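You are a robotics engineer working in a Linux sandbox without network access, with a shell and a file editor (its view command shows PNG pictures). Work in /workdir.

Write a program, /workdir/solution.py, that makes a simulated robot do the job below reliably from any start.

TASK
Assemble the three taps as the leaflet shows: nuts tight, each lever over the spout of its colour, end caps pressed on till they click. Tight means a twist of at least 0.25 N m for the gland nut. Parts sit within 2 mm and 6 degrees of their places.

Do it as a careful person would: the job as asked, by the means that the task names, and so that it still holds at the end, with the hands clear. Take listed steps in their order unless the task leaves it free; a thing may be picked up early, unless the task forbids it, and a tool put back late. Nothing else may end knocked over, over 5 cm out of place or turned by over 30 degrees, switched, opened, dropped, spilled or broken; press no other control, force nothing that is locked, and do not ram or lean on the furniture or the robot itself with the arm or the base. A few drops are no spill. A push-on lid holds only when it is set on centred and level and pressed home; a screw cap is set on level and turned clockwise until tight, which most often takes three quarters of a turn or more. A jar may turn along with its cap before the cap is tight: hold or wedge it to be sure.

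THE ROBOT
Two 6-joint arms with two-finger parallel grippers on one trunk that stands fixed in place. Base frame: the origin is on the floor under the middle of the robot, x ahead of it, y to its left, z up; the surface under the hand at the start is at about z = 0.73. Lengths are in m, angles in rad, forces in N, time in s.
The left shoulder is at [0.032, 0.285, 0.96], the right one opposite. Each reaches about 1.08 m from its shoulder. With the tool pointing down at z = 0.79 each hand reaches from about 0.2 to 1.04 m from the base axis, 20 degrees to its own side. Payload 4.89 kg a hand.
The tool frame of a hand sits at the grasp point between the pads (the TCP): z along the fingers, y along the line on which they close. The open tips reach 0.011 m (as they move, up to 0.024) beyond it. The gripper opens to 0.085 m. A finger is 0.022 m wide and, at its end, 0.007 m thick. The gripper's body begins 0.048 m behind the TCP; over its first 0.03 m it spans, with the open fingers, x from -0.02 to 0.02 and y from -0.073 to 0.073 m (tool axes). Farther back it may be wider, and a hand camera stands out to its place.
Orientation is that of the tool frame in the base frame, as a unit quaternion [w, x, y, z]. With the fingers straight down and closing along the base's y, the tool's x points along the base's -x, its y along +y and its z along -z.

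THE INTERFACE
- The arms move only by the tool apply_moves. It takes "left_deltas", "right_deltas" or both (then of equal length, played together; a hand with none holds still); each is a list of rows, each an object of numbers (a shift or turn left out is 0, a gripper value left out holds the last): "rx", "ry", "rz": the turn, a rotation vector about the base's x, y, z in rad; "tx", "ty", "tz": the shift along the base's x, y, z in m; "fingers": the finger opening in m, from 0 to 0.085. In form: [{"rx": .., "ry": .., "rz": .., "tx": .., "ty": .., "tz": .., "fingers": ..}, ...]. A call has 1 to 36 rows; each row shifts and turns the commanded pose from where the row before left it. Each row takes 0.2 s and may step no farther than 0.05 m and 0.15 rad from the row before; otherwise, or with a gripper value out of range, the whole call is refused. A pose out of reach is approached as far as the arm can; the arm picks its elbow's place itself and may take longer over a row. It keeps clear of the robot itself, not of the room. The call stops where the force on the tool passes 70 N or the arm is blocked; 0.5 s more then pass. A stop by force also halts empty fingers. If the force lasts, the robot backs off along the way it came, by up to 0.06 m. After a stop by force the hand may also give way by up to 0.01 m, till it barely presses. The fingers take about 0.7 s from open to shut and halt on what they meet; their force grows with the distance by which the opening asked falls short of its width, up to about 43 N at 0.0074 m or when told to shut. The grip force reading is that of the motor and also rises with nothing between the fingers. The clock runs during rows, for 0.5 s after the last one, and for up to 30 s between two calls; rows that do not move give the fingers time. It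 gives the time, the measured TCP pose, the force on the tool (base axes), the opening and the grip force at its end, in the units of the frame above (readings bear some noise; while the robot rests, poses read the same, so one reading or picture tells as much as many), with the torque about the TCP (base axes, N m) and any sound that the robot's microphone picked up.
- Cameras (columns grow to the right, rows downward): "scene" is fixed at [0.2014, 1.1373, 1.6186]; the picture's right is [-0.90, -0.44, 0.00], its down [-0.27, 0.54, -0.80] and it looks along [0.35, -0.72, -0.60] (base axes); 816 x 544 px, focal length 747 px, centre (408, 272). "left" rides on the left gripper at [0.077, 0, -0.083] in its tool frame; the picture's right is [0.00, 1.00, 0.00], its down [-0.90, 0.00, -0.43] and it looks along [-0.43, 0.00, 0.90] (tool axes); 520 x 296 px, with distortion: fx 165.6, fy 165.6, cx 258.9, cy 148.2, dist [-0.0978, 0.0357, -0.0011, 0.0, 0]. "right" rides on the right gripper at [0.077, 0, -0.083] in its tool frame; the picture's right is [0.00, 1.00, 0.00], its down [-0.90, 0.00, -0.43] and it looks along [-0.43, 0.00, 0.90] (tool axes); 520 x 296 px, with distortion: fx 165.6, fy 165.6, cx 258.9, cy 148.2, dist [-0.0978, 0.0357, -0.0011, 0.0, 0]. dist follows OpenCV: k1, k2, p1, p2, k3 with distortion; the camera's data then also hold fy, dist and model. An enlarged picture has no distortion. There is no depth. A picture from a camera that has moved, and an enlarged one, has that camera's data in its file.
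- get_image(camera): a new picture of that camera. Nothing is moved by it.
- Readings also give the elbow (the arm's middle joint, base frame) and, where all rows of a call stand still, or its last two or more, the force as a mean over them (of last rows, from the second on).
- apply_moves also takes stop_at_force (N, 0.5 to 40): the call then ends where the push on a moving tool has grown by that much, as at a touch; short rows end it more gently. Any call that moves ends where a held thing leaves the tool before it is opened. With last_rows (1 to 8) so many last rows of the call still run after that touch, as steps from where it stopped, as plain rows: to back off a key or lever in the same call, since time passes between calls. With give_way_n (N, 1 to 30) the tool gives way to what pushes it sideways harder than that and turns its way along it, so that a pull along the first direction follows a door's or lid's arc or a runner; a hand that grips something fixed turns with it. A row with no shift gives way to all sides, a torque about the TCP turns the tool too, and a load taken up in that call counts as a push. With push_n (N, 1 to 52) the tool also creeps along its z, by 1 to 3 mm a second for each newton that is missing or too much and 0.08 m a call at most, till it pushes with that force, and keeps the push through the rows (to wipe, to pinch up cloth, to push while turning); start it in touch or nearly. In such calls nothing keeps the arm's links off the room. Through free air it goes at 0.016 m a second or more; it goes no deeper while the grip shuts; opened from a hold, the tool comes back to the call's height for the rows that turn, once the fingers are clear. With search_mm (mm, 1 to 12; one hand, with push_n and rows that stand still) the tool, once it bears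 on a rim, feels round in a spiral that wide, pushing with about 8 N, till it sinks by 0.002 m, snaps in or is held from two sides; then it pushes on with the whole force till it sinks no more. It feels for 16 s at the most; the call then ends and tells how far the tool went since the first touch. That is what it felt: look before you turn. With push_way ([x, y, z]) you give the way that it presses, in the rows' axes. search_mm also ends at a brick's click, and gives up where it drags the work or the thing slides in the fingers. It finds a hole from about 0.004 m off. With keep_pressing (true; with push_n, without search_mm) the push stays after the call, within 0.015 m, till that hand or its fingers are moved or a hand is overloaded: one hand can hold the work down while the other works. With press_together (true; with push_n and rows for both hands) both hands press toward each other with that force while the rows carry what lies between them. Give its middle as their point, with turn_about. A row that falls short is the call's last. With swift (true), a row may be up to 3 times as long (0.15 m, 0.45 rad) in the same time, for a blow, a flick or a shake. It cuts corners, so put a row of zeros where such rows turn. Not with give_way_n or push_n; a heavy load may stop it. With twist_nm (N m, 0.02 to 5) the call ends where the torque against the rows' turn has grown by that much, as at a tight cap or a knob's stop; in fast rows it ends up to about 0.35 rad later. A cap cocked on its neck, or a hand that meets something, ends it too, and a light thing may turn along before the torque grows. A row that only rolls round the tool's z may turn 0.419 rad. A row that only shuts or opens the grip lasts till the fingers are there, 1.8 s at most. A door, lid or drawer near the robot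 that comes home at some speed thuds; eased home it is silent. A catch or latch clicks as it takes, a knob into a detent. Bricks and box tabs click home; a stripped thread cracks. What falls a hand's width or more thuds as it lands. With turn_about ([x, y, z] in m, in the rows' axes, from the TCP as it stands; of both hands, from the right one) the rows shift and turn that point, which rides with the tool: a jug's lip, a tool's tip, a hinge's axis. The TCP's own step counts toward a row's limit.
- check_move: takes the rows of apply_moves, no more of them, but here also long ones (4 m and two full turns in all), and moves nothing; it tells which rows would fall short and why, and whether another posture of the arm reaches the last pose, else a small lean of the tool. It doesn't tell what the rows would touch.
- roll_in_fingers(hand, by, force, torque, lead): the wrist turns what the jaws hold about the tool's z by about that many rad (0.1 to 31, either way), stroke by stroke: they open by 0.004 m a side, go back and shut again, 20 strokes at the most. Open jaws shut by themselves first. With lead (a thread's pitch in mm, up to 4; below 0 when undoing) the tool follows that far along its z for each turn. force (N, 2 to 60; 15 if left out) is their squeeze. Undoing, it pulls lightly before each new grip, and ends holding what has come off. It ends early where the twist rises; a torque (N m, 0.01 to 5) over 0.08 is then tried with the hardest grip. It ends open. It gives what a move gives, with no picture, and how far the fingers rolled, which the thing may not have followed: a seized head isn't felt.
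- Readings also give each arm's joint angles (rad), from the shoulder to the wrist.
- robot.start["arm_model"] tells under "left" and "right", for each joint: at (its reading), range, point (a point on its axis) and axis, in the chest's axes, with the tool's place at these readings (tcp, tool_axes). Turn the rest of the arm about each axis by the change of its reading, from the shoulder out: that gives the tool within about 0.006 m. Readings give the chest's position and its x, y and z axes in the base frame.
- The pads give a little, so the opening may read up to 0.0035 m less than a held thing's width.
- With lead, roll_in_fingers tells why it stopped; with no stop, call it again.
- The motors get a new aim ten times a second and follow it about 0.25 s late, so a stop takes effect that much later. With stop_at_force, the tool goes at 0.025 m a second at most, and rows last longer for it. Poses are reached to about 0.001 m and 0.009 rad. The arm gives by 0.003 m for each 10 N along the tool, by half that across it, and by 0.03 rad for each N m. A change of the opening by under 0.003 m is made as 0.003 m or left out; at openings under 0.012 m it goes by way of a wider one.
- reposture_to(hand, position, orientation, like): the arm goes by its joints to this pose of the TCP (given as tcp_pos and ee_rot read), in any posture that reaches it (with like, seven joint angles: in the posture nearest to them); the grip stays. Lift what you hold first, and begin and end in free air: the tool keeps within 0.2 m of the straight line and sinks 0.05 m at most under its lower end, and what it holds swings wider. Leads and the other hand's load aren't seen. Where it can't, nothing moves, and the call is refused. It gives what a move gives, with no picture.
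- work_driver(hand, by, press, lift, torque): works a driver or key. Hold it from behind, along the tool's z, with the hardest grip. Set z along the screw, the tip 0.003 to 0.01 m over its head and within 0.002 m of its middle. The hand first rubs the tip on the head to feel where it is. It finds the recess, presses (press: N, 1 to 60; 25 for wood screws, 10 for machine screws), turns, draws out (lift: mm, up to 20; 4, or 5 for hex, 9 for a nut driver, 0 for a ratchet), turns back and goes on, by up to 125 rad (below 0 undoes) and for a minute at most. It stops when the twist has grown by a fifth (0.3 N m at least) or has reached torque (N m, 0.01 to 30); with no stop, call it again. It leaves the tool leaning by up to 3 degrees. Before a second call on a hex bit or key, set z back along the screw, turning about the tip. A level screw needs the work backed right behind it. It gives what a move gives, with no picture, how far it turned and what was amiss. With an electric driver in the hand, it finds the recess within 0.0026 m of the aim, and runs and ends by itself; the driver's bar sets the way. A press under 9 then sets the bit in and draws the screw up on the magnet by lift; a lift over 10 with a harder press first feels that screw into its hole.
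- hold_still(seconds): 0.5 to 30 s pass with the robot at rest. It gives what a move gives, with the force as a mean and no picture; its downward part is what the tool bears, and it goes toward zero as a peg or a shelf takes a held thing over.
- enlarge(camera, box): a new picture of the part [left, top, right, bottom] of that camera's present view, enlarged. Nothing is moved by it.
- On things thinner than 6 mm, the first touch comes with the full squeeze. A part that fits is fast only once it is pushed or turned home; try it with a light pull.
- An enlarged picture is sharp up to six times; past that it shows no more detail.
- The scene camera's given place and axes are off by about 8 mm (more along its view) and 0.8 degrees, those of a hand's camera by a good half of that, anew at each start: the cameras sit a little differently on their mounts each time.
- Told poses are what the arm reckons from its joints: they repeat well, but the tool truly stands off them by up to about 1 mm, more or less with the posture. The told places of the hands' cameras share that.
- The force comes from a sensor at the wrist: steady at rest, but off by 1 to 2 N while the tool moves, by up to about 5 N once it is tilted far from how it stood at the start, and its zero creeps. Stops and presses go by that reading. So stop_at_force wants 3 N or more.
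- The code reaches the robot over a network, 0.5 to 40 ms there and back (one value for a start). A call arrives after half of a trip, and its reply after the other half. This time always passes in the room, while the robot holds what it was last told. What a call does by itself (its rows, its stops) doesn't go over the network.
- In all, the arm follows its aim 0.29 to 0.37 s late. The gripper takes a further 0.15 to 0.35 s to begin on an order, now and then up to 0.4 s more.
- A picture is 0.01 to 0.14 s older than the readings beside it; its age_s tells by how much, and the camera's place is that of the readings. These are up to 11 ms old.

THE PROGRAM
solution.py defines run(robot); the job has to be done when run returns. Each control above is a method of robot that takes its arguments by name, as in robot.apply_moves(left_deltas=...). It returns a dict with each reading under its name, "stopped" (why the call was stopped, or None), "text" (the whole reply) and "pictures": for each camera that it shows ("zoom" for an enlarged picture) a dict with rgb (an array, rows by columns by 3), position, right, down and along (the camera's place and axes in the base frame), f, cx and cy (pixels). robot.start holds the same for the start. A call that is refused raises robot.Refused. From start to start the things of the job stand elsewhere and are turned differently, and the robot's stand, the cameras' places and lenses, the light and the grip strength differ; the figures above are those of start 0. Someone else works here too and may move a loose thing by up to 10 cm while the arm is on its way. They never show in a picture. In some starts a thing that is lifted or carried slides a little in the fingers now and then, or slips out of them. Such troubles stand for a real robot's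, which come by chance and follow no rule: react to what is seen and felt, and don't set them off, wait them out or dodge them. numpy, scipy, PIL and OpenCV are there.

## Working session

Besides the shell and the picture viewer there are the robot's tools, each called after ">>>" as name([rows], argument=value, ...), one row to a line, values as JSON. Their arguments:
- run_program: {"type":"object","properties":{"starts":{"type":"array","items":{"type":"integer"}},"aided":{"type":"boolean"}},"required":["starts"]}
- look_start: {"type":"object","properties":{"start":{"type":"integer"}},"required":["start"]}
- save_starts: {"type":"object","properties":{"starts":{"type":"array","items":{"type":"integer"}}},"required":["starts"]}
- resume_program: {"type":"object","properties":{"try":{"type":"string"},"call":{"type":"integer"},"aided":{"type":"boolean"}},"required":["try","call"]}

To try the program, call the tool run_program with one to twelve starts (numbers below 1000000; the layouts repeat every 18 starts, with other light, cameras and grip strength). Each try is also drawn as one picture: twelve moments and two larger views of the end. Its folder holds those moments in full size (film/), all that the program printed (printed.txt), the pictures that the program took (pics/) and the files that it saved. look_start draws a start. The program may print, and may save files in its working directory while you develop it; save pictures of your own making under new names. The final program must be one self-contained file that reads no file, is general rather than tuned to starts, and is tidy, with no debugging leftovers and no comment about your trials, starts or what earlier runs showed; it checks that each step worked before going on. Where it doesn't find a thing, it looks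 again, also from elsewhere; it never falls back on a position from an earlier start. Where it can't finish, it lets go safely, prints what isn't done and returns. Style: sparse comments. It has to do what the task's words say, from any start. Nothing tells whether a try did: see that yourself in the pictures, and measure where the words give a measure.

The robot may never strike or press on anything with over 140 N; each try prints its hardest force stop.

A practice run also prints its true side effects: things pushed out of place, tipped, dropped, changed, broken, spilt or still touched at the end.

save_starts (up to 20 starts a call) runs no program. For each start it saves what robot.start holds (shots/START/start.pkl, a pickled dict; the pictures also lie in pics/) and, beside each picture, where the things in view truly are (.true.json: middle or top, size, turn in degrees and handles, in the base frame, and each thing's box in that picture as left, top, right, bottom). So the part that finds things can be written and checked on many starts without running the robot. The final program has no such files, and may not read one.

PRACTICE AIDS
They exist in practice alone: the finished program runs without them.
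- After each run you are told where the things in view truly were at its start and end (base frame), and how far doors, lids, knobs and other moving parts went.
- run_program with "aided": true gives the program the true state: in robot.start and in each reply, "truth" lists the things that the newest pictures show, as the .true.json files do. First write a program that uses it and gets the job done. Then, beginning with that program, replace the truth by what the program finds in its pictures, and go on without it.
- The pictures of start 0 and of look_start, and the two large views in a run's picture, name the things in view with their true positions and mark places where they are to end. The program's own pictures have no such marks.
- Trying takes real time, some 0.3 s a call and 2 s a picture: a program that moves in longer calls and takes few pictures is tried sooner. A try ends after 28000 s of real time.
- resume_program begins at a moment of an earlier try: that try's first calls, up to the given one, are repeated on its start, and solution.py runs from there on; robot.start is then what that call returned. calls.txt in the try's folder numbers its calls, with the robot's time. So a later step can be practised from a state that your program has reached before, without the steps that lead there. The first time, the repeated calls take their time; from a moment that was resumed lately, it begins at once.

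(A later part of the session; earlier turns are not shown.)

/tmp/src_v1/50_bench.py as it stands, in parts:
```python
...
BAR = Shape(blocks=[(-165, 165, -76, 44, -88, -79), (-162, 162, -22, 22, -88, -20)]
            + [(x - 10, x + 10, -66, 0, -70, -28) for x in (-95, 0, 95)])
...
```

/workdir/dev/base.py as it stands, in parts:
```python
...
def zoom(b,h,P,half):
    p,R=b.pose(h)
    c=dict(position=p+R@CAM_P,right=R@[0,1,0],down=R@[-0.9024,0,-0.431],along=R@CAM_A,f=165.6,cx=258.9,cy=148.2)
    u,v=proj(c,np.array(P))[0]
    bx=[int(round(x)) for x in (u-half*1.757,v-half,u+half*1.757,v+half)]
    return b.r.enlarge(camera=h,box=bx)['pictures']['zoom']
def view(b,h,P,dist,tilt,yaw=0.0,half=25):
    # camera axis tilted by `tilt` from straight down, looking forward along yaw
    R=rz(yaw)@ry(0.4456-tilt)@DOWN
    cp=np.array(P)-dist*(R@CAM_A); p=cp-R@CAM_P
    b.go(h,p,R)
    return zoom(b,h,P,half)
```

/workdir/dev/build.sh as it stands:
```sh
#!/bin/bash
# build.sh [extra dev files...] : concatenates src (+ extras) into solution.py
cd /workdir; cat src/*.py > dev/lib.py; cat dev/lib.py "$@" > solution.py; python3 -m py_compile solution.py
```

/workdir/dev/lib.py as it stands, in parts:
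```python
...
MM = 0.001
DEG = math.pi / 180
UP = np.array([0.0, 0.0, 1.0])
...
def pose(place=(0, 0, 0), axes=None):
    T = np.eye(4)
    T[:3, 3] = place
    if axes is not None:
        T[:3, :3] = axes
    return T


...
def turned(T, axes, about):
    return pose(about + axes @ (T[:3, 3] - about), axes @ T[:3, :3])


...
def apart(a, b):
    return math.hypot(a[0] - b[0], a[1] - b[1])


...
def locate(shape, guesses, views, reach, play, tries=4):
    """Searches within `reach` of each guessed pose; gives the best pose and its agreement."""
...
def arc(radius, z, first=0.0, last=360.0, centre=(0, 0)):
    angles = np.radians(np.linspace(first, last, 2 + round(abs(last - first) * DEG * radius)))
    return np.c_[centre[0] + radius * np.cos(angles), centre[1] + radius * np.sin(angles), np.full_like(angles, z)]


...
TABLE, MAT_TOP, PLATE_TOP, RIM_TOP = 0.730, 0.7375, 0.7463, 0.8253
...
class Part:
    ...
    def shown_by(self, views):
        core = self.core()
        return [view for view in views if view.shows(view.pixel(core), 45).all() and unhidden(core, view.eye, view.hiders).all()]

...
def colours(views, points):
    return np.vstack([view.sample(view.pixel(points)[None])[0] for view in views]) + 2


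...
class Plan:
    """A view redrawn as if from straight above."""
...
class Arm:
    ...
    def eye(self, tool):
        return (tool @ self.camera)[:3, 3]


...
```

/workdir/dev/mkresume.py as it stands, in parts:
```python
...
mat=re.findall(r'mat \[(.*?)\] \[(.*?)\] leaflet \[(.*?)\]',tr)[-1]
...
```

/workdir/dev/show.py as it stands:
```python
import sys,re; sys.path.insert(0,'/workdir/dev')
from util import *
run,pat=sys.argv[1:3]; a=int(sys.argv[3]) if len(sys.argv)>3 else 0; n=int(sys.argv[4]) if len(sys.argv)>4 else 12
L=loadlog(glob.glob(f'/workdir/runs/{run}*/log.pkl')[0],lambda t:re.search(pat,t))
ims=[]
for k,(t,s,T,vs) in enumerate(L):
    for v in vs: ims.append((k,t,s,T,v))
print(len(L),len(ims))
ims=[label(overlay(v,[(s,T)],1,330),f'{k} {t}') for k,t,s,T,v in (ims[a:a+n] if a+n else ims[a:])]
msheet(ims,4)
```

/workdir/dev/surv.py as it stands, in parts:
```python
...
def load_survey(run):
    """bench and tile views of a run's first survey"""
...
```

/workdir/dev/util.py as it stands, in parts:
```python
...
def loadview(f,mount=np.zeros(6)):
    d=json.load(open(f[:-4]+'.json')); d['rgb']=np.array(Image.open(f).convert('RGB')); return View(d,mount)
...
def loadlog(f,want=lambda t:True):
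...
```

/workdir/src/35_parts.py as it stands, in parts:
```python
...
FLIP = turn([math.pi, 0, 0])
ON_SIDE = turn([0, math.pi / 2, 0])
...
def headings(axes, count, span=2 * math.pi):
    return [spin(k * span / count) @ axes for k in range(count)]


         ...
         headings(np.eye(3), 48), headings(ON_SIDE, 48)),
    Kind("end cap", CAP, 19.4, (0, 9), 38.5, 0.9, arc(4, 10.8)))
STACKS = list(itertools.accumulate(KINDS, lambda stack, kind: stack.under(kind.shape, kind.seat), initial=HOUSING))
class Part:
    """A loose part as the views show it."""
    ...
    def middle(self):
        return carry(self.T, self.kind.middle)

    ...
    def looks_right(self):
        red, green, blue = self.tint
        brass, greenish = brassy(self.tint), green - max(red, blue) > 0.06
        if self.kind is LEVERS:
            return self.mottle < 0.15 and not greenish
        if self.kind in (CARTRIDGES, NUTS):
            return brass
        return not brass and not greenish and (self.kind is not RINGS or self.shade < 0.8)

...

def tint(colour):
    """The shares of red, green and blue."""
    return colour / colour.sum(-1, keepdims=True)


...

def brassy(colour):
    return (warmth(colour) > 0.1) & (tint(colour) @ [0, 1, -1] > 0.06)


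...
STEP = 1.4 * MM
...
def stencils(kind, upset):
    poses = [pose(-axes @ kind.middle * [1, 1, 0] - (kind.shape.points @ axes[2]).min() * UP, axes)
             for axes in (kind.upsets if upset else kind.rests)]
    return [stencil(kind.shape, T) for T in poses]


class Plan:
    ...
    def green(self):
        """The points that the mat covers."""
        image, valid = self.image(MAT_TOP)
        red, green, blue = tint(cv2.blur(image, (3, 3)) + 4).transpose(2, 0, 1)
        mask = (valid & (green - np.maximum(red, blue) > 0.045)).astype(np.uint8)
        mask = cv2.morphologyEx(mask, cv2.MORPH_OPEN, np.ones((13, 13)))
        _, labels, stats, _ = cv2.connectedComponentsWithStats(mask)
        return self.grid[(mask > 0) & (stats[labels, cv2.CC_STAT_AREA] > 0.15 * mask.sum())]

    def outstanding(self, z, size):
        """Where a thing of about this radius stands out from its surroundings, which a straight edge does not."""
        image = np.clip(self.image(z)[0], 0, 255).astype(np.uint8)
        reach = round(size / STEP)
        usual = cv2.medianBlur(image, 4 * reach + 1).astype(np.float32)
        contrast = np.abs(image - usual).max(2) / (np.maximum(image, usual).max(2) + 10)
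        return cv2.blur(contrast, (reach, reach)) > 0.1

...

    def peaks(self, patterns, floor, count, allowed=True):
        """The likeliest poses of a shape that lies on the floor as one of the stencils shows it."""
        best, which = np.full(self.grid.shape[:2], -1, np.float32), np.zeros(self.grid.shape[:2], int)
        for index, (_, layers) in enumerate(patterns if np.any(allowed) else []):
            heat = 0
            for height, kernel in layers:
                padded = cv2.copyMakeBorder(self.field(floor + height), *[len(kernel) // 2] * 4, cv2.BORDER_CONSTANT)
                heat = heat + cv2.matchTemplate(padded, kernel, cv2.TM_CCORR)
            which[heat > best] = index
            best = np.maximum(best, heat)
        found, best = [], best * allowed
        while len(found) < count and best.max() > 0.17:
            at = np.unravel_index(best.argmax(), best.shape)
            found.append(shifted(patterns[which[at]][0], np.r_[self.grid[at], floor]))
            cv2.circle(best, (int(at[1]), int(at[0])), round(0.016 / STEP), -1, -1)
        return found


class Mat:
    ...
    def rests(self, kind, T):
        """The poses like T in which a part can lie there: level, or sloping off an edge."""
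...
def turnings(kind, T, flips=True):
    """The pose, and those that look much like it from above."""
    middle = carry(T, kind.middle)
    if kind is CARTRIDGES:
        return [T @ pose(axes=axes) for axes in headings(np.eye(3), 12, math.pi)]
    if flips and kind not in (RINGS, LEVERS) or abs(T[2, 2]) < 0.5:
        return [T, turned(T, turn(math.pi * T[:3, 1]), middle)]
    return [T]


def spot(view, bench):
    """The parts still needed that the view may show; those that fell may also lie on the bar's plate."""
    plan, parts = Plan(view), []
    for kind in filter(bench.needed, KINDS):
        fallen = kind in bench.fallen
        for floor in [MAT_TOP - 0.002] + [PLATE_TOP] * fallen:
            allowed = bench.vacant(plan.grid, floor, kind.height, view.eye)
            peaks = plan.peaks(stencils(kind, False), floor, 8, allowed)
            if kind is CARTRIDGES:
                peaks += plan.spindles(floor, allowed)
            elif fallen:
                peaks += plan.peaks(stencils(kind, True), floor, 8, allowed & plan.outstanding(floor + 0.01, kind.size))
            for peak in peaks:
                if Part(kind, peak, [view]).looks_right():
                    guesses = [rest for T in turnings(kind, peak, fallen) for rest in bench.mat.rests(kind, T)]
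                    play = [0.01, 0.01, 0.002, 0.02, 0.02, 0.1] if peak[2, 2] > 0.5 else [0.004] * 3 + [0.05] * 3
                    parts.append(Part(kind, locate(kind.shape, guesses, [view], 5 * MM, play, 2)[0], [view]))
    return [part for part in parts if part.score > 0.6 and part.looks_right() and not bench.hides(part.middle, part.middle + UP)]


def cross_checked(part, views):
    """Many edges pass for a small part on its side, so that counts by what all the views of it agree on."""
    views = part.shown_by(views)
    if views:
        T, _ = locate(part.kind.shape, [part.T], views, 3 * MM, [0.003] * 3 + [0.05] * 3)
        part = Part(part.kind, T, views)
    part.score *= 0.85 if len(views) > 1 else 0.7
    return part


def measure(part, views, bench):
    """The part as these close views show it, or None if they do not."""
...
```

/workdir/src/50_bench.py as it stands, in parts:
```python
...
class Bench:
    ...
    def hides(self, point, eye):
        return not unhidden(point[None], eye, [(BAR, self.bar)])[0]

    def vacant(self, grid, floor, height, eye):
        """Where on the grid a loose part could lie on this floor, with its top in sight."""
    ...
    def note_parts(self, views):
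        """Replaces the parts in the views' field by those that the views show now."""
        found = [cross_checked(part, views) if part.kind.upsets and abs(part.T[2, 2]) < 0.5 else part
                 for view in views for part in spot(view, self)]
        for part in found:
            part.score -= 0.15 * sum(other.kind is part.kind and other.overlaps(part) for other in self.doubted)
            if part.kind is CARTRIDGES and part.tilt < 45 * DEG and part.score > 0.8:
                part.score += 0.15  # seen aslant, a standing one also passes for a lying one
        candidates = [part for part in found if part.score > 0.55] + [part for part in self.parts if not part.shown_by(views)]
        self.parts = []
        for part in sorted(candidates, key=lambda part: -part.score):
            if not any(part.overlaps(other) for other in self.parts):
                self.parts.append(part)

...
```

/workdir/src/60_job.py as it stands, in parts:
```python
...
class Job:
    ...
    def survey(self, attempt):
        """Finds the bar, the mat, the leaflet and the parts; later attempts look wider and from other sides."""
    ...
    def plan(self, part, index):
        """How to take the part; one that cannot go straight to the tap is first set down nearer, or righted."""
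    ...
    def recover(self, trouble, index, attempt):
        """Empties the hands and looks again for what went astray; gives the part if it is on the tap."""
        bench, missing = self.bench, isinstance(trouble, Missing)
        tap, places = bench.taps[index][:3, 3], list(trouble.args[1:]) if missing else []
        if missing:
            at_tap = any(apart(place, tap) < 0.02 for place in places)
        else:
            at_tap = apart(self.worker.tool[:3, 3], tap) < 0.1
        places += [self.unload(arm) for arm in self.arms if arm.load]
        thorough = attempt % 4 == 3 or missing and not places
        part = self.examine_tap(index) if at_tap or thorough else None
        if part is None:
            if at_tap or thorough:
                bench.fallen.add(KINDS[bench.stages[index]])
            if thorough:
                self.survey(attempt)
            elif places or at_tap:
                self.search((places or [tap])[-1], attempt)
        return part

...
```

View /tmp/m.png

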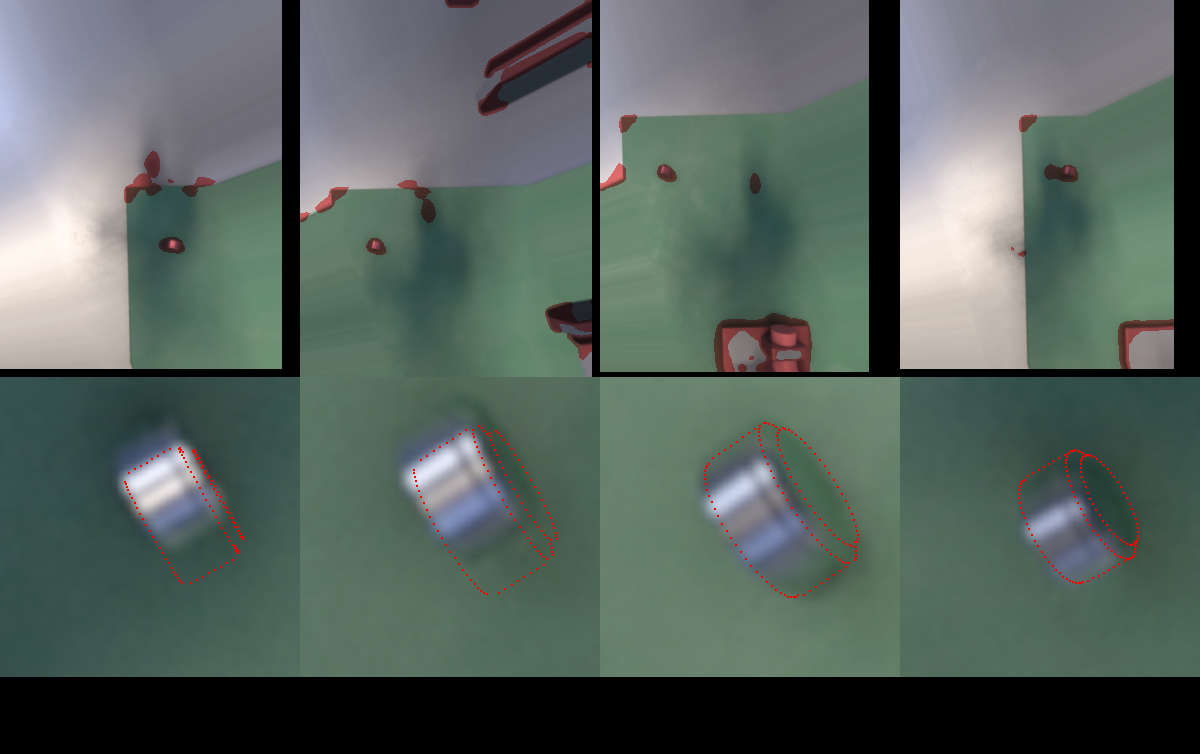

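```bash
cd /workdir && python3 - <<'E'
p='src/35_parts.py'; s=open(p).read()
a=s.index("    def outstanding(self, z, size):"); b=s.index("    def peaks(self, patterns")
s=s[:a]+'''    def contrast(self, z, size):
        """How far things of about this radius stand out from their surroundings, which a straight edge does not."""
        image = np.clip(self.image(z)[0], 0, 255).astype(np.uint8)
        usual = cv2.medianBlur(image, 4 * round(size / STEP) + 1).astype(np.float32)
        return np.abs(image - usual).max(2) / (np.maximum(image, usual).max(2) + 10)

    def patches(self, mask, least, most, allowed):
        """The middles of the mask's compact patches, for a range of areas in square mm."""
        _, _, stats, middles = cv2.connectedComponentsWithStats(mask.astype(np.uint8))
        areas, lengths = stats[:, cv2.CC_STAT_AREA] * (STEP / MM) ** 2, stats[:, 2:4].max(1) * STEP / MM
        cells = [(round(v), round(u)) for u, v in middles[(areas > least) & (areas < most) & (lengths ** 2 < 6 * areas)]]
        return [self.grid[cell] for cell in cells if allowed[cell]]

    def spindles(self, floor, allowed):
        """Poses of standing cartridges, one under each small patch of brass."""
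        image, valid = self.image(floor + 0.054)
        return [pose([*place, floor]) for place in self.patches(valid & brassy(cv2.blur(image, (3, 3)) + 2), 80, 900, allowed)]

    def glints(self, floor, allowed):
        """Poses of caps on their sides, which mirror the floor and so show only as small bright patches."""
        image, valid = self.image(floor + 0.016)
        mask = valid & (self.contrast(floor + 0.016, CAPS.size) > 0.2) & ~greenish(image + 2)
        return [pose(np.r_[place, floor] - ON_SIDE @ CAPS.middle, ON_SIDE) for place in self.patches(mask, 50, 400, allowed)]

'''+s[b:]
a=s.index("            allowed = bench.vacant(plan.grid"); b=s.index("def cross_checked")
s=s[:a]+'''            allowed = bench.vacant(plan.grid, floor, kind.height, view.eye)
            peaks = plan.peaks(stencils(kind, False), floor, 8, allowed)
            if kind is CARTRIDGES:
                peaks += plan.spindles(floor, allowed)
            elif fallen:
                marked = cv2.blur(plan.contrast(floor + 0.01, kind.size), (round(kind.size / STEP),) * 2) > 0.1
                peaks += plan.peaks(stencils(kind, True), floor, 8, allowed & marked)
            for peak in peaks:
                if Part(kind, peak, [view]).looks_right():
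                    guesses = [rest for T in turnings(kind, peak, fallen) for rest in bench.mat.rests(kind, T)]
                    play = [0.01, 0.01, 0.002, 0.02, 0.02, 0.1] if peak[2, 2] > 0.5 else [0.004] * 3 + [0.05] * 3
                    parts.append(Part(kind, locate(kind.shape, guesses, [view], 5 * MM, play, 2)[0], [view]))
            for glint in plan.glints(floor, allowed) if kind is CAPS and fallen else []:
                parts.append(Part(kind, bench.mat.rests(kind, glint)[0], [view]))
                parts[-1].score = 0.65
    return [part for part in parts if part.score > 0.6 and part.looks_right() and not bench.hides(part.middle, part.middle + UP)]


'''+s[b:]
s=s.replace('''    if flips and kind not in (RINGS, LEVERS) or abs(T[2, 2]) < 0.5:
''','''    if kind is CAPS and abs(T[2, 2]) < 0.5:
        return [turned(T, axes, middle) for axes in headings(np.eye(3), 24)]
    if flips and kind not in (RINGS, LEVERS) or abs(T[2, 2]) < 0.5:
''')
s=s.replace('''(0, 9), 38.5, 0.9, arc(4, 10.8)))''','''(0, 9), 38.5, 0.9, arc(4, 10.8), upsets=[FLIP]))''')
s=s.replace('''        red, green, blue = self.tint
        brass, greenish = brassy(self.tint), green - max(red, blue) > 0.06
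        if self.kind is LEVERS:
            return self.mottle < 0.15 and not greenish
''','''        brass, green = brassy(self.tint), greenish(self.tint, 0.06)
        if self.kind is LEVERS:
            return self.mottle < 0.15 and not green
''')
s=s.replace("return not brass and not greenish and","return not brass and not green and")
s=s.replace('''        red, green, blue = tint(cv2.blur(image, (3, 3)) + 4).transpose(2, 0, 1)
        mask = (valid & (green - np.maximum(red, blue) > 0.045)).astype(np.uint8)
''','''        mask = (valid & greenish(cv2.blur(image, (3, 3)) + 4)).astype(np.uint8)
''')
s=s.replace('''def brassy(colour):''','''def greenish(colour, by=0.045):
    return tint(colour)[..., 1] - tint(colour)[..., ::2].max(-1) > by


def brassy(colour):''')
open(p,'w').write(s)
p='src/50_bench.py'; s=open(p).read()
s=s.replace("if part.kind.upsets and abs(part.T[2, 2]) < 0.5 else part","if part.kind not in (CARTRIDGES, CAPS) and abs(part.T[2, 2]) < 0.5 else part")
open(p,'w').write(s)
p='src/60_job.py'; s=open(p).read()
s=s.replace('''            if thorough:
                self.survey(attempt)
''','''            if thorough:
                del bench.doubted[:-1]
                self.survey(attempt)
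''')
open(p,'w').write(s)
E
python3 dev/mkresume.py 018_start134 '[6,6,5]' 0.64 -0.28; cat > /tmp/side2.py <<'E'
import sys; sys.path.insert(0,'/workdir/dev')
from surv import *
bench,_=load_survey('018_start134'); bench.stages=[6,6,5]; bench.fallen={CAPS}
mount=np.array([-0.6,-0.7,0,0,3.2,-5.1])*1e-3
fs=sorted(glob.glob('/workdir/runs/020_start134/pics/*zoom.png'))
vs=[loadview(f,mount) for f in fs[:60]]
for g in (vs[13:17],vs[19:23],[v for v in vs[25:] if v.eye[2]>1][:22]):
    for v in g: v.hiders=[(BAR,bench.bar)]
    t=time.time();bench.parts=[]; bench.note_parts(g); print('=>',[ (p.middle.round(3).tolist(),round(p.tilt/DEG),round(p.score,2)) for p in bench.parts],time.time()-t)
L=loadlog('/workdir/runs/020_start134/log.pkl',lambda t:'FAIL' in t)[0]
for p in bench.parts:
    if apart(p.middle,L[2][:3,3])<.02:
        t=time.time();q=measure(p,L[3],bench); print(q and (q.middle,q.T[:3,2],q.score),L[2][:3,2],time.time()-t)
E
python3 /tmp/side2.py
```

```text
=> [([0.605, -0.296, 0.74], 90, 0.65), ([0.591, -0.272, 0.74], 90, 0.65), ([0.634, -0.186, 0.747], 90, 0.65), ([0.789, -0.425, 0.74], 90, 0.65), ([0.819, 0.033, 0.756], 90, 0.65), ([0.717, 0.066, 0.756], 90, 0.65)] 4.7611165046691895
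=> [([0.628, -0.187, 0.747], 90, 0.65), ([0.512, -0.14, 0.74], 90, 0.65), ([0.573, -0.204, 0.747], 90, 0.65), ([0.561, -0.078, 0.74], 90, 0.65), ([0.529, -0.065, 0.74], 90, 0.65)] 4.060761451721191
=> [([0.823, 0.058, 0.752], 0, 0.73), ([0.831, 0.342, 0.751], 0, 0.68), ([0.453, -0.528, 0.74], 90, 0.65), ([0.628, -0.181, 0.747], 90, 0.65), ([0.565, -0.157, 0.74], 90, 0.65), ([0.657, -0.527, 0.74], 90, 0.65), ([0.947, -0.591, 0.74], 90, 0.65), ([1.149, -0.104, 0.74], 90, 0.65), ([0.754, -0.267, 0.747], 90, 0.65), ([0.963, -0.018, 0.74], 90, 0.65), ([0.572, -0.252, 0.747], 90, 0.65), ([0.723, 0.041, 0.756], 90, 0.65), ([0.768, 0.074, 0.756], 90, 0.65), ([0.723, 0.166, 0.756], 90, 0.65), ([0.814, 0.232, 0.756], 90, 0.65), ([0.819, 0.288, 0.756], 90, 0.65), ([0.968, 0.329, 0.74], 90, 0.65), ([0.962, 0.385, 0.74], 90, 0.65), ([0.817, 0.208, 0.756], 90, 0.65), ([0.504, 0.523, 0.74], 90, 0.65), ([0.497, 0.537, 0.74], 90, 0.65), ([1.144, 0.496, 0.74], 90, 0.65), ([0.937, 0.457, 0.747], 90, 0.65), ([0.738, 0.659, 0.74], 90, 0.65), ([0.593, 0.708, 0.74], 90, 0.65), ([0.583, -0.557, 0.74], 90, 0.65), ([0.616, -0.535, 0.74], 90, 0.65), ([0.679, -0.553, 0.74], 90, 0.65), ([0.749, 0.116, 0.752], 179, 0.61), ([0.821, 0.105, 0.752], 0, 0.61)] 28.14578104019165
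(array([ 0.63, -0.18,  0.75]), array([-0.22,  0.97,  0.08]), 0.8681964) [-0.23  0.97  0.08] 0.2912600040435791
```

```bash
cd /workdir && cat > /tmp/side3.py <<'E'
import sys; sys.path.insert(0,'/workdir/dev')
from surv import *
bench,_=load_survey('018_start134'); bench.stages=[6,6,5]; bench.fallen={CAPS}
mount=np.array([-0.6,-0.7,0,0,3.2,-5.1])*1e-3
fs=sorted(glob.glob('/workdir/runs/020_start134/pics/*zoom.png'))
vs=[loadview(f,mount) for f in fs[:60]]
ims=[]
for g in (vs[13:17],vs[19:23],[v for v in vs[25:] if v.eye[2]>1][:22]):
    for v in g: v.hiders=[(BAR,bench.bar)]
    out=[]
    for v in g:
        pl=Plan(v)
        for floor in (MAT_TOP-.002,PLATE_TOP):
          for T in pl.glints(floor,bench.vacant(pl.grid,floor,.0108,v.eye)):
            p=Part(CAPS,bench.mat.rests(CAPS,T)[0],[v]); sh=p.shown_by(g) or [v]
            top=p.middle+.006*UP; vals=[]
            for w in sh:
                inner=colours([w],top+np.vstack([arc(r,0) for r in (1,3,5,7)])*MM).max(1); outer=colours([w],top+arc(19,-12)*MM).max(1)
                a=np.percentile(inner,95); vals.append(((a-np.percentile(outer,85))/(a+10), np.ptp(inner)/(a+10)))
            vals=np.array(vals)
            out.append((apart(p.middle,[.6347,-.1846])<.012,p.middle[:2].round(3).tolist(),len(sh),np.median(vals,0).round(2).tolist(),vals.min(0).round(2).tolist()))
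    for o in sorted(out,key=lambda o:-o[3][0])[:12]: print(o)
    print()
E
python3 /tmp/side3.py
```

```text
(True, [0.635, -0.186], 3, [0.5400000214576721, 0.8199999928474426], [0.3799999952316284, 0.7799999713897705])
(True, [0.634, -0.186], 3, [0.5299999713897705, 0.8500000238418579], [0.3700000047683716, 0.8100000023841858])
(True, [0.635, -0.187], 3, [0.5299999713897705, 0.8199999928474426], [0.3700000047683716, 0.7799999713897705])
(True, [0.635, -0.186], 3, [0.5199999809265137, 0.8600000143051147], [0.3499999940395355, 0.8600000143051147])
(False, [0.717, 0.066], 1, [0.09000000357627869, 0.4699999988079071], [0.09000000357627869, 0.4699999988079071])
(False, [0.591, -0.272], 2, [-0.029999999329447746, 0.2800000011920929], [-0.07000000029802322, 0.10000000149011612])
(False, [0.789, -0.425], 1, [-0.05000000074505806, 0.6000000238418579], [-0.05000000074505806, 0.6000000238418579])
(False, [0.819, 0.033], 1, [-0.2199999988079071, 0.2199999988079071], [-0.2199999988079071, 0.2199999988079071])
(False, [0.605, -0.296], 2, [-0.33000001311302185, 0.10999999940395355], [-0.550000011920929, 0.07000000029802322])

(True, [0.634, -0.186], 2, [0.5299999713897705, 0.7900000214576721], [0.44999998807907104, 0.7400000095367432])
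(True, [0.633, -0.187], 2, [0.5199999809265137, 0.7900000214576721], [0.4399999976158142, 0.7599999904632568])
(True, [0.632, -0.187], 2, [0.5199999809265137, 0.7900000214576721], [0.4300000071525574, 0.7400000095367432])
(True, [0.628, -0.187], 2, [0.5099999904632568, 0.7699999809265137], [0.4300000071525574, 0.7400000095367432])
(False, [0.561, -0.078], 3, [0.0, 0.07999999821186066], [-0.09000000357627869, 0.0])
(False, [0.573, -0.204], 3, [-0.09000000357627869, 0.27000001072883606], [-0.4699999988079071, 0.23999999463558197])
(False, [0.512, -0.14], 2, [-0.23999999463558197, 0.15000000596046448], [-0.46000000834465027, 0.09000000357627869])
(False, [0.529, -0.065], 2, [-0.28999999165534973, 0.12999999523162842], [-0.5099999904632568, 0.07000000029802322])

(True, [0.628, -0.181], 1, [0.5099999904632568, 0.7799999713897705], [0.5099999904632568, 0.7799999713897705])
(True, [0.628, -0.183], 2, [0.5099999904632568, 0.800000011920929], [0.5, 0.7900000214576721])
(True, [0.629, -0.186], 2, [0.5, 0.8500000238418579], [0.5, 0.800000011920929])
(True, [0.631, -0.185], 2, [0.5, 0.8700000047683716], [0.5, 0.8100000023841858])
(True, [0.625, -0.183], 2, [0.5, 0.7799999713897705], [0.49000000953674316, 0.7699999809265137])
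(False, [0.723, 0.041], 1, [0.07999999821186066, 0.2800000011920929], [0.07999999821186066, 0.2800000011920929])
(False, [0.583, -0.557], 1, [0.05000000074505806, 0.4699999988079071], [0.05000000074505806, 0.4699999988079071])
(False, [0.723, 0.166], 1, [0.029999999329447746, 0.10999999940395355], [0.029999999329447746, 0.10999999940395355])
(False, [0.937, 0.457], 1, [0.029999999329447746, 0.41999998688697815], [0.029999999329447746, 0.41999998688697815])
(False, [0.963, -0.018], 2, [0.019999999552965164, 0.5199999809265137], [-0.009999999776482582, 0.38999998569488525])
(False, [1.144, 0.496], 1, [0.0, 0.6800000071525574], [0.0, 0.6800000071525574])
(False, [0.962, 0.385], 2, [-0.009999999776482582, 0.25999999046325684], [-0.029999999329447746, 0.23000000417232513])
```

```bash
cd /workdir && python3 - <<'E'
p='src/35_parts.py'; s=open(p).read()
s=s.replace('''                parts[-1].score = 0.65
''','''                parts[-1].score = 0.54 + 0.4 * shine(view, parts[-1].middle)
''')
s=s.replace('''def tint(colour):''','''def shine(view, middle):
    """How much brighter the top of a cap on its side is than all round it."""
    top = np.percentile(colours([view], middle + np.vstack([arc(r, 6) for r in (1, 3, 5, 7)]) * MM).max(1), 95)
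    return (top - np.percentile(colours([view], middle + arc(19, -6) * MM).max(1), 85)) / (top + 10)


def tint(colour):''')
open(p,'w').write(s)
E
python3 dev/mkresume.py 018_start134 '[6,6,5]' 0.64 -0.28; python3 /tmp/side2.py
```

```text
=> [([0.634, -0.186, 0.747], 90, 0.82)] 6.9465649127960205
=> [([0.634, -0.186, 0.747], 90, 0.79)] 6.392771482467651
=> [([0.631, -0.185, 0.747], 90, 0.75), ([0.823, 0.058, 0.752], 0, 0.73), ([0.831, 0.342, 0.751], 0, 0.68), ([0.82, 0.288, 0.751], 0, 0.65), ([0.771, 0.067, 0.751], 0, 0.63), ([0.749, 0.116, 0.752], 179, 0.61), ([0.821, 0.105, 0.752], 0, 0.61)] 33.111753702163696
(array([ 0.63, -0.18,  0.75]), array([-0.23,  0.97,  0.08]), 0.8704304) [-0.23  0.97  0.08] 0.398266077041626
```

>>> resume_program(try="018_start134", call=598)

```text
start 134: the program ran to its end; ended at 1491 s after 89 calls; force stops 0; side effects: none; picture: runs/021_start134/film.png
truly, at the start (base frame, m): tap bar middle [0.777, 0.189, 0.782], turned -91.0 degrees; tap cartridge middle [0.894, 0.247, 0.774], turned 152.0 degrees; sealing ring middle [0.824, 0.407, 0.742], turned -158.0 degrees; chrome collar middle [0.879, 0.032, 0.743], turned 118.0 degrees; white lever middle [0.771, -0.094, 0.745], turned -158.0 degrees; tap cartridge middle [0.927, 0.496, 0.774], turned -177.0 degrees; sealing ring middle [0.918, 0.299, 0.742], turned 51.0 degrees; chrome collar middle [0.911, 0.112, 0.743], turned 53.0 degrees; orange lever middle [0.895, -0.231, 0.745], turned 100.0 degrees; tap cartridge middle [0.734, 0.459, 0.774], turned -127.0 degrees; sealing ring middle [0.799, 0.594, 0.742], turned 49.0 degrees; chrome collar middle [0.752, -0.281, 0.741], turned 25.0 degrees; blue lever middle [0.799, -0.022, 0.745], turned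 -105.0 degrees; gland nut middle [0.627, 0.112, 0.748], turned 13.0 degrees; end cap middle [0.674, 0.055, 0.743], turned -15.0 degrees; gland nut middle [0.615, 0.286, 0.748], turned -77.0 degrees
truly, at the end (base frame, m): tap bar middle [0.777, 0.19, 0.782], turned -91.0 degrees; chrome collar middle [0.791, 0.19, 0.843], turned 71.0 degrees; white lever middle [0.775, 0.286, 0.857], turned -94.0 degrees; tap cartridge middle [0.79, 0.095, 0.836], turned 85.0 degrees; chrome collar middle [0.794, 0.285, 0.844], turned 81.0 degrees; orange lever middle [0.772, 0.191, 0.857], turned -94.0 degrees; chrome collar middle [0.79, 0.095, 0.844], turned -12.0 degrees; blue lever middle [0.77, 0.096, 0.857], turned -95.0 degrees; gland nut middle [0.789, 0.094, 0.828], turned -27.0 degrees; end cap middle [0.795, 0.285, 0.87], turned -12.0 degrees; gland nut middle [0.794, 0.284, 0.828], turned -58.0 degrees; end cap middle [0.792, 0.189, 0.87], turned -77.0 degrees; gland nut middle [0.792, 0.189, 0.828], turned 50.0 degrees; end cap middle [0.79, 0.095, 0.87], turned 97.0 degrees
```

```bash
cd /workdir && cut -c1-200 runs/021_start134/trace.txt | head -70; python3 dev/show.py 021_start134 'measure|held' 0 16; dev/build.sh dev/trace.py
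```

```text
  1328 SEARCH [ 640.  -280.   737.5] 0
  1344 parts: 1 mat [756.5 188.3] [350.4 922.7] leaflet [-230.  240.]
  1344      end cap [ 636.4 -299.8  735.4] tilt0 yaw-0 s0.88 w0.05 sh0.91
  1344 MOUNT end cap 2  real 13 cpu 3
  1362   measured end cap [ 637.5 -300.8  735.9] tilt180 yaw180 s0.71 w-0.19 sh0.94 [0.59, 0.68] moved 1.4 
  1385   measured end cap [ 636.5 -300.6  735.3] tilt180 yaw180 s0.93 w-0.10 sh0.91 [0.8, 0.88] moved 1.0 
  1385   pick right facing 15 pitch -126 open 32 cost 2.35
  1392     {'stop_at_force': 5} tcp [ 648.8 -296.8  755.1] F [ 0.1  0.  -0.3] o 32.3 g 0 
  1394     {'fingers': 0.0} tcp [ 648.1 -296.1  754.1] F [ 0.1 -0.4 -0.6] o 18.6 g 44 
  1395     {'stop_at_force': 12} z 753.4 F [ 0.1  0.6 -1.3] o 18.6 g 43 
  1397   held [-6.5 -0.8 20.4] d [-3.  -0.8  2.5] tilt 143.3 score 0.90
  1402   held [-6.5 -0.8 20.5] d [-0.   0.   0.1] tilt 143.3 score 0.78
  1406     {'stop_at_force': 4} z 751.5 F [-1.3  1.1  0.2] o 18.6 g 44 ['stopped in row 5 (right hand): touch']
  1407     {'fingers': 0.0324} z 751.5 F [-1.1  1.2 -0.5] o 32.7 g 0 
  1408   set down right end cap [ 631.5 -180.   747.8] tilt107 yaw-76 s1.00 w-0.01 sh1.04
  1415   measured end cap [ 632.  -185.4  747.4] tilt86 yaw32 s0.86 w-0.05 sh0.68 [0.79, 0.76] moved 5.6 
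  1415   pick right facing 104 pitch -36 open 32 cost 0.99
  1420     {'stop_at_force': 5} tcp [ 627.9 -169.4  762.9] F [2.7 0.2 0. ] o 32.7 g 0 
  1422     {'fingers': 0.0} tcp [ 627.9 -169.4  763. ] F [2.1 0.4 0.5] o 18.6 g 44 
  1423     {'stop_at_force': 12} z 759.5 F [ 1.7  0.5 -0.9] o 18.6 g 44 
  1424   held [-0.  -0.8 28.1] d [-2.1 -0.8  1. ] tilt 36.0 score 0.55
  1429   held [ 0.  -0.8 27.9] d [ 0.1  0.  -0.2] tilt 35.9 score 0.65
  1433     {'stop_at_force': 4} z 741.4 F [ 1.   1.2 -0.7] o 18.6 g 43 ['stopped in row 5 (right hand): touch']
  1434     {'fingers': 0.0324} z 741.4 F [ 1.2  1.  -1. ] o 32.3 g 0 
  1436   set down right end cap [ 631.5 -182.4  742.9] tilt0 yaw23 s1.00 w-0.02 sh1.06
  1452   measured end cap [ 630.4 -183.1  744. ] tilt0 yaw23 s0.85 w-0.17 sh0.81 [0.87, 0.67] moved 1.3 
  1452   pick left facing -60 pitch 0 open 32 cost 0.02
  1456     {'stop_at_force': 5} tcp [ 630.8 -182.9  764.3] F [-0.8 -0.2  0.1] o 32.3 g 0 
  1458     {'fingers': 0.0} tcp [ 630.9 -182.9  764.3] F [-0.7 -0.2 -0.3] o 18.6 g 43 
  1459     {'stop_at_force': 12} z 750.7 F [-0.6 -0.1 -0.9] o 18.6 g 44 
  1460   held [-0.  -0.2 25.5] d [-0.3 -0.2 -0.2] tilt 0.7 score 0.66
  1466   tap True off [-1.2  0.1  0. ] rot [-0.   0.  -3.2] score 0.67
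  1466   held [ 0.2 -0.2 25.1] d [ 0.2  0.  -0.3] tilt 0.7 score 0.65
  1474     {'stop_at_force': 5.0} foot [-0.3 -0.2 43.2] F [-0.5 -1.  -1.3] o 18.6 g 44 ['stopped in row 5 (left hand): touch']
  1476     {'push_n': 8} foot [ 0.2 -0.1 39.7] F [-2.   0.   7.8] o 18.6 g 44 
  1477     {'push_n': 8} foot [ 0.4 -0.3 39.7] F [-2.6  0.2  8.8] o 18.6 g 44 
  1479     {'push_n': 26} foot [ 0.2 -0.6 38.3] F [-8.6  0.5 25.7] o 18.6 g 44 ['heard: snap']
  1481     {'fingers': 0.0324} foot [ 0.2 -0.6 38.3] F [-0.8 -0.1 -0.5] o 32.3 g 0 
  1483     {'fingers': 0.0324} tcp [790.8  94.4 906.2] F [-0.8 -0.5 -1.1] o 32.3 g 0 
  1484   seated 1 off [0.3 0.2 0.1] rot [-0.4  0.2  0. ] s0.89 through 0.08
  1484 FINISH [6, 6, 6] real 138 cpu 18
10 14
```

View /tmp/m.png

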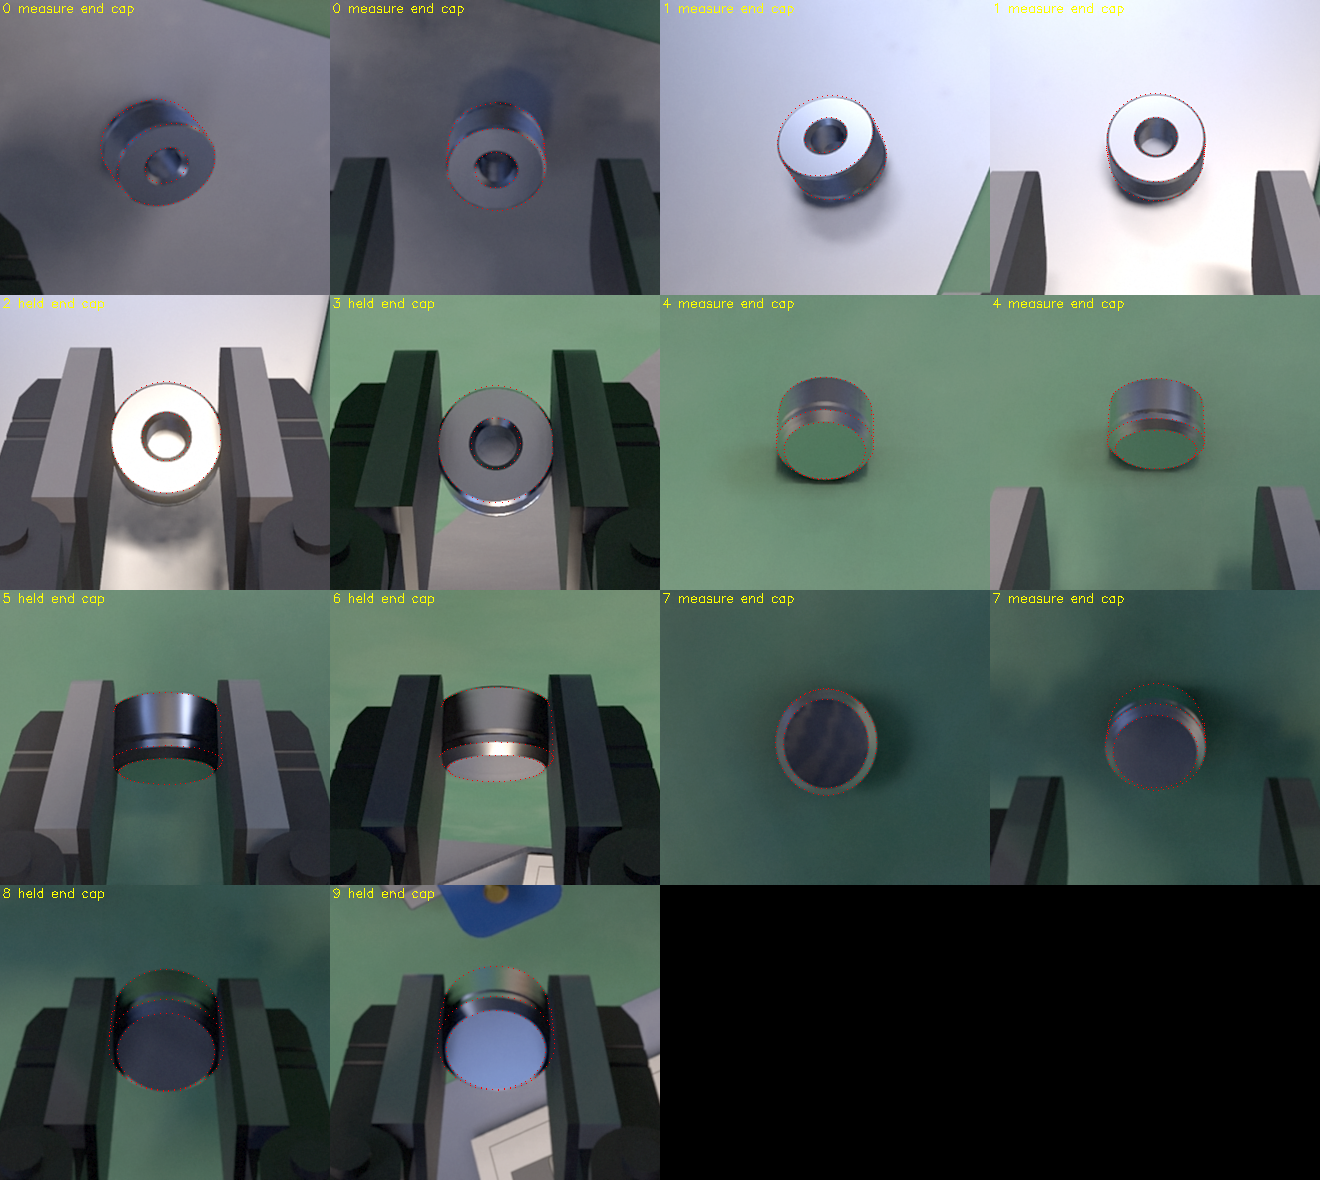

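>>> run_program(starts=[146,155])

```text
start 146: the program ran to its end; ended at 1260 s after 571 calls; force stops 0; side effects: none; picture: runs/022_start146/film.png
truly, at the start (base frame, m): tap bar middle [0.64, 0.301, 0.782], turned 92.0 degrees; tap cartridge middle [0.773, 0.455, 0.774], turned 67.0 degrees; sealing ring middle [0.702, 0.556, 0.742], turned 28.0 degrees; chrome collar middle [0.81, 0.131, 0.743], turned 177.0 degrees; white lever middle [0.718, 0.013, 0.745], turned -46.0 degrees; tap cartridge middle [0.785, 0.798, 0.774], turned -66.0 degrees; sealing ring middle [0.734, 0.785, 0.742], turned 151.0 degrees; chrome collar middle [0.828, -0.089, 0.743], turned -21.0 degrees; orange lever middle [0.682, -0.086, 0.745], turned 21.0 degrees; tap cartridge middle [0.707, 0.712, 0.774], turned -113.0 degrees; sealing ring middle [0.649, 0.591, 0.742], turned 59.0 degrees; chrome collar middle [0.608, -0.041, 0.743], turned -88.0 degrees; blue lever middle [0.803, 0.373, 0.745], turned 11.0 degrees; gland nut middle [0.537, 0.799, 0.748], turned -123.0 degrees; end cap middle [0.481, 0.396, 0.743], turned -136.0 degrees; gland nut middle [0.501, 0.533, 0.748], turned 122.0 degrees
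truly, at the end (base frame, m): tap bar middle [0.64, 0.301, 0.782], turned 92.0 degrees; tap cartridge middle [0.628, 0.206, 0.836], turned 90.0 degrees; sealing ring middle [0.625, 0.301, 0.83], turned 8.0 degrees; chrome collar middle [0.625, 0.3, 0.843], turned -166.0 degrees; white lever middle [0.647, 0.206, 0.857], turned 91.0 degrees; tap cartridge middle [0.622, 0.396, 0.836], turned -89.0 degrees; sealing ring middle [0.622, 0.395, 0.83], turned 119.0 degrees; chrome collar middle [0.621, 0.395, 0.843], turned 10.0 degrees; orange lever middle [0.644, 0.3, 0.857], turned 90.0 degrees; tap cartridge middle [0.625, 0.3, 0.836], turned -90.0 degrees; sealing ring middle [0.628, 0.206, 0.83], turned 14.0 degrees; chrome collar middle [0.628, 0.206, 0.843], turned -71.0 degrees; blue lever middle [0.641, 0.396, 0.857], turned 91.0 degrees; gland nut middle [0.622, 0.395, 0.828], turned 150.0 degrees; end cap middle [0.628, 0.206, 0.87], turned -163.0 degrees; gland nut middle [0.628, 0.206, 0.828], turned 26.0 degrees

start 155: the program ran to its end; ended at 1801 s after 743 calls; force stops 0; side effects: none; picture: runs/022_start155/film.png
truly, at the start (base frame, m): tap bar middle [0.82, 0.289, 0.782], turned 4.0 degrees; tap cartridge middle [0.94, 0.405, 0.774], turned -90.0 degrees; sealing ring middle [0.847, 0.121, 0.742], turned 57.0 degrees; chrome collar middle [0.999, -0.03, 0.743], turned -84.0 degrees; white lever middle [0.851, -0.105, 0.745], turned -90.0 degrees; tap cartridge middle [0.984, 0.419, 0.774], turned 45.0 degrees; sealing ring middle [0.992, 0.491, 0.742], turned -116.0 degrees; chrome collar middle [0.82, -0.234, 0.743], turned -87.0 degrees; orange lever middle [0.937, -0.226, 0.745], turned 59.0 degrees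; tap cartridge middle [0.873, 0.421, 0.774], turned 135.0 degrees; sealing ring middle [1.034, 0.441, 0.74], turned -84.0 degrees; chrome collar middle [0.983, -0.14, 0.743], turned 168.0 degrees; blue lever middle [0.851, -0.002, 0.745], turned 147.0 degrees; gland nut middle [0.69, 0.411, 0.748], turned 110.0 degrees; end cap middle [0.77, 0.096, 0.743], turned -79.0 degrees; gland nut middle [0.759, 0.58, 0.748], turned -93.0 degrees
truly, at the end (base frame, m): tap bar middle [0.82, 0.289, 0.782], turned 4.0 degrees; tap cartridge middle [0.819, 0.305, 0.836], turned -179.0 degrees; sealing ring middle [0.724, 0.298, 0.83], turned 61.0 degrees; chrome collar middle [0.819, 0.305, 0.843], turned -74.0 degrees; white lever middle [0.725, 0.279, 0.857], turned 0.0 degrees; tap cartridge middle [0.913, 0.311, 0.836], turned 0.0 degrees; chrome collar middle [0.724, 0.298, 0.843], turned -22.0 degrees; orange lever middle [0.819, 0.286, 0.857], turned 1.0 degrees; chrome collar middle [0.914, 0.311, 0.843], turned -143.0 degrees; blue lever middle [0.913, 0.292, 0.857], turned -1.0 degrees; gland nut middle [0.724, 0.298, 0.828], turned 71.0 degrees; end cap middle [0.724, 0.298, 0.87], turned -57.0 degrees; gland nut middle [0.914, 0.311, 0.828], turned -158.0 degrees; end cap middle [0.913, 0.311, 0.87], turned -40.0 degrees; gland nut middle [0.819, 0.304, 0.828], turned -52.0 degrees; end cap middle [0.819, 0.305, 0.87], turned -106.0 degrees
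```

```bash
cd /workdir; cat dev/brief.py | head -30; for r in runs/022_*; do python3 dev/brief.py $(basename $r) | cut -c1-220; done; grep -l leant runs/022*/trace.txt
```

```text
import sys,re,glob
# brief.py RUN [pattern]: the notable lines of each start
pat=sys.argv[2] if len(sys.argv)>2 else r'TROUBLE|FAIL|SEARCH|SURVEY [1-9]|unloaded|FINISH|slid bar|set down|perched|Traceback|Error|left the|thud|crack'
for d in sorted(glob.glob(f'/workdir/runs/{sys.argv[1]}*/trace.txt')):
    print('==',d.split('/')[-2]); cur=''
    for l in open(d):
        if 'MOUNT' in l: cur=' '.join(l.split('real')[0].split()[2:])
        if re.search(pat,l): print(' '.join(l.split())[:190],'<'+cur+'>')
== 022_start146
280 set down left cartridge [731.6 671.2 773.9] tilt0 yaw150 s1.28 w0.34 sh2.96 <cartridge 2>
363 {'fingers': 0.025} tcp [703.3 555.5 762.9] F [-0.7 0. 0.2] o 26.9 g 6 ['stopped in row 1 (left hand): the held thing left the tool; the commanded pose is now the measured one'] <sealing ring 1>
1140 TROUBLE Trouble('the end cap is not in the hand as it was') <end cap 1>
1156 unloaded [550.4 50.9 763.1] <end cap 1>
1161 seated FAIL 2 off [ 3.5 2.8 -0.5] rot [-0.9 1.1 -0. ] s0.23 through -9.00 <end cap 1>
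1161 SEARCH [550.4 50.9 763.1] 0 <end cap 1>
1256 FINISH [6, 6, 6] real 1154 cpu 152 <end cap 2>
== 022_start155
294 set down left cartridge [851. 481.8 773.9] tilt0 yaw49 s1.00 w0.34 sh0.45 <cartridge 2>
332 measured sealing ring [842.2 117.1 755.8] tilt14 yaw0 s0.03 w-0.19 sh0.77 [0.02, 0.03] moved 8.7 FAIL <sealing ring 0>
332 TROUBLE Missing('the sealing ring is not where it was', array([0.8, 0.1, 0.7])) <sealing ring 0>
332 SEARCH [847.4 123.2 741.1] 0 <sealing ring 0>
401 {'fingers': 0.025} tcp [993.8 491.9 764.1] F [0.3 0. 1.4] o 26.2 g 3 ['stopped in row 1 (left hand): the held thing left the tool; the commanded pose is now the measured one'] <sealing ring 1>
412 set down left sealing ring [870.5 482.1 741.2] tilt0 yaw5 s1.00 w-0.13 sh0.42 <sealing ring 1>
470 set down left sealing ring [810.5 461.9 741.2] tilt0 yaw4 s1.00 w-0.07 sh0.62 <sealing ring 2>
1044 set down right collar [731.1 2.5 743. ] tilt0 yaw32 s1.00 w-0.14 sh1.58 <collar 0>
1143 move z 777.1 F [ 1.8 0.2 -0.9] o 26.2 g 0 ['stopped in row 5 (right hand): the held thing left the tool; the commanded pose is now the measured one'] <collar 1>
1143 TROUBLE Trouble('the collar is not in the hand as it was') <collar 1>
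1148 unloaded [981.2 -40. 803.4] <collar 1>
1148 SEARCH [981.2 -40. 803.4] 0 <collar 1>
1242 set down right collar [731.2 1.7 743. ] tilt0 yaw32 s1.00 w-0.19 sh1.11 <collar 1>
1273 move z 916.5 F [ 0. -0.3 0.5] o 5.7 g 2 ['heard: thud', 'stopped in row 11 (left hand): the held thing left the tool; the commanded pose is now the measured one'] <collar 1>
1273 TROUBLE Trouble('the left arm was stopped: stopped in row 11 (left hand): the held thing left the tool; the commanded pose is now the measured one') <collar 1>
1278 unloaded [756.9 89.5 941.7] <collar 1>
1278 SEARCH [756.9 89.5 941.7] 1 <collar 1>
1386 set down right collar [750.8 2.2 743. ] tilt0 yaw31 s1.00 w-0.20 sh2.45 <collar 2>
1472 set down right lever [750.7 1.4 744. ] tilt0 yaw-58 s1.00 w-0.05 sh2.09 <lever 0>
1559 set down right lever [751.4 1.4 744. ] tilt0 yaw121 s1.09 w0.46 sh2.86 <lever 1>
1795 FINISH [6, 6, 6] real 1598 cpu 312 <end cap 2>
```

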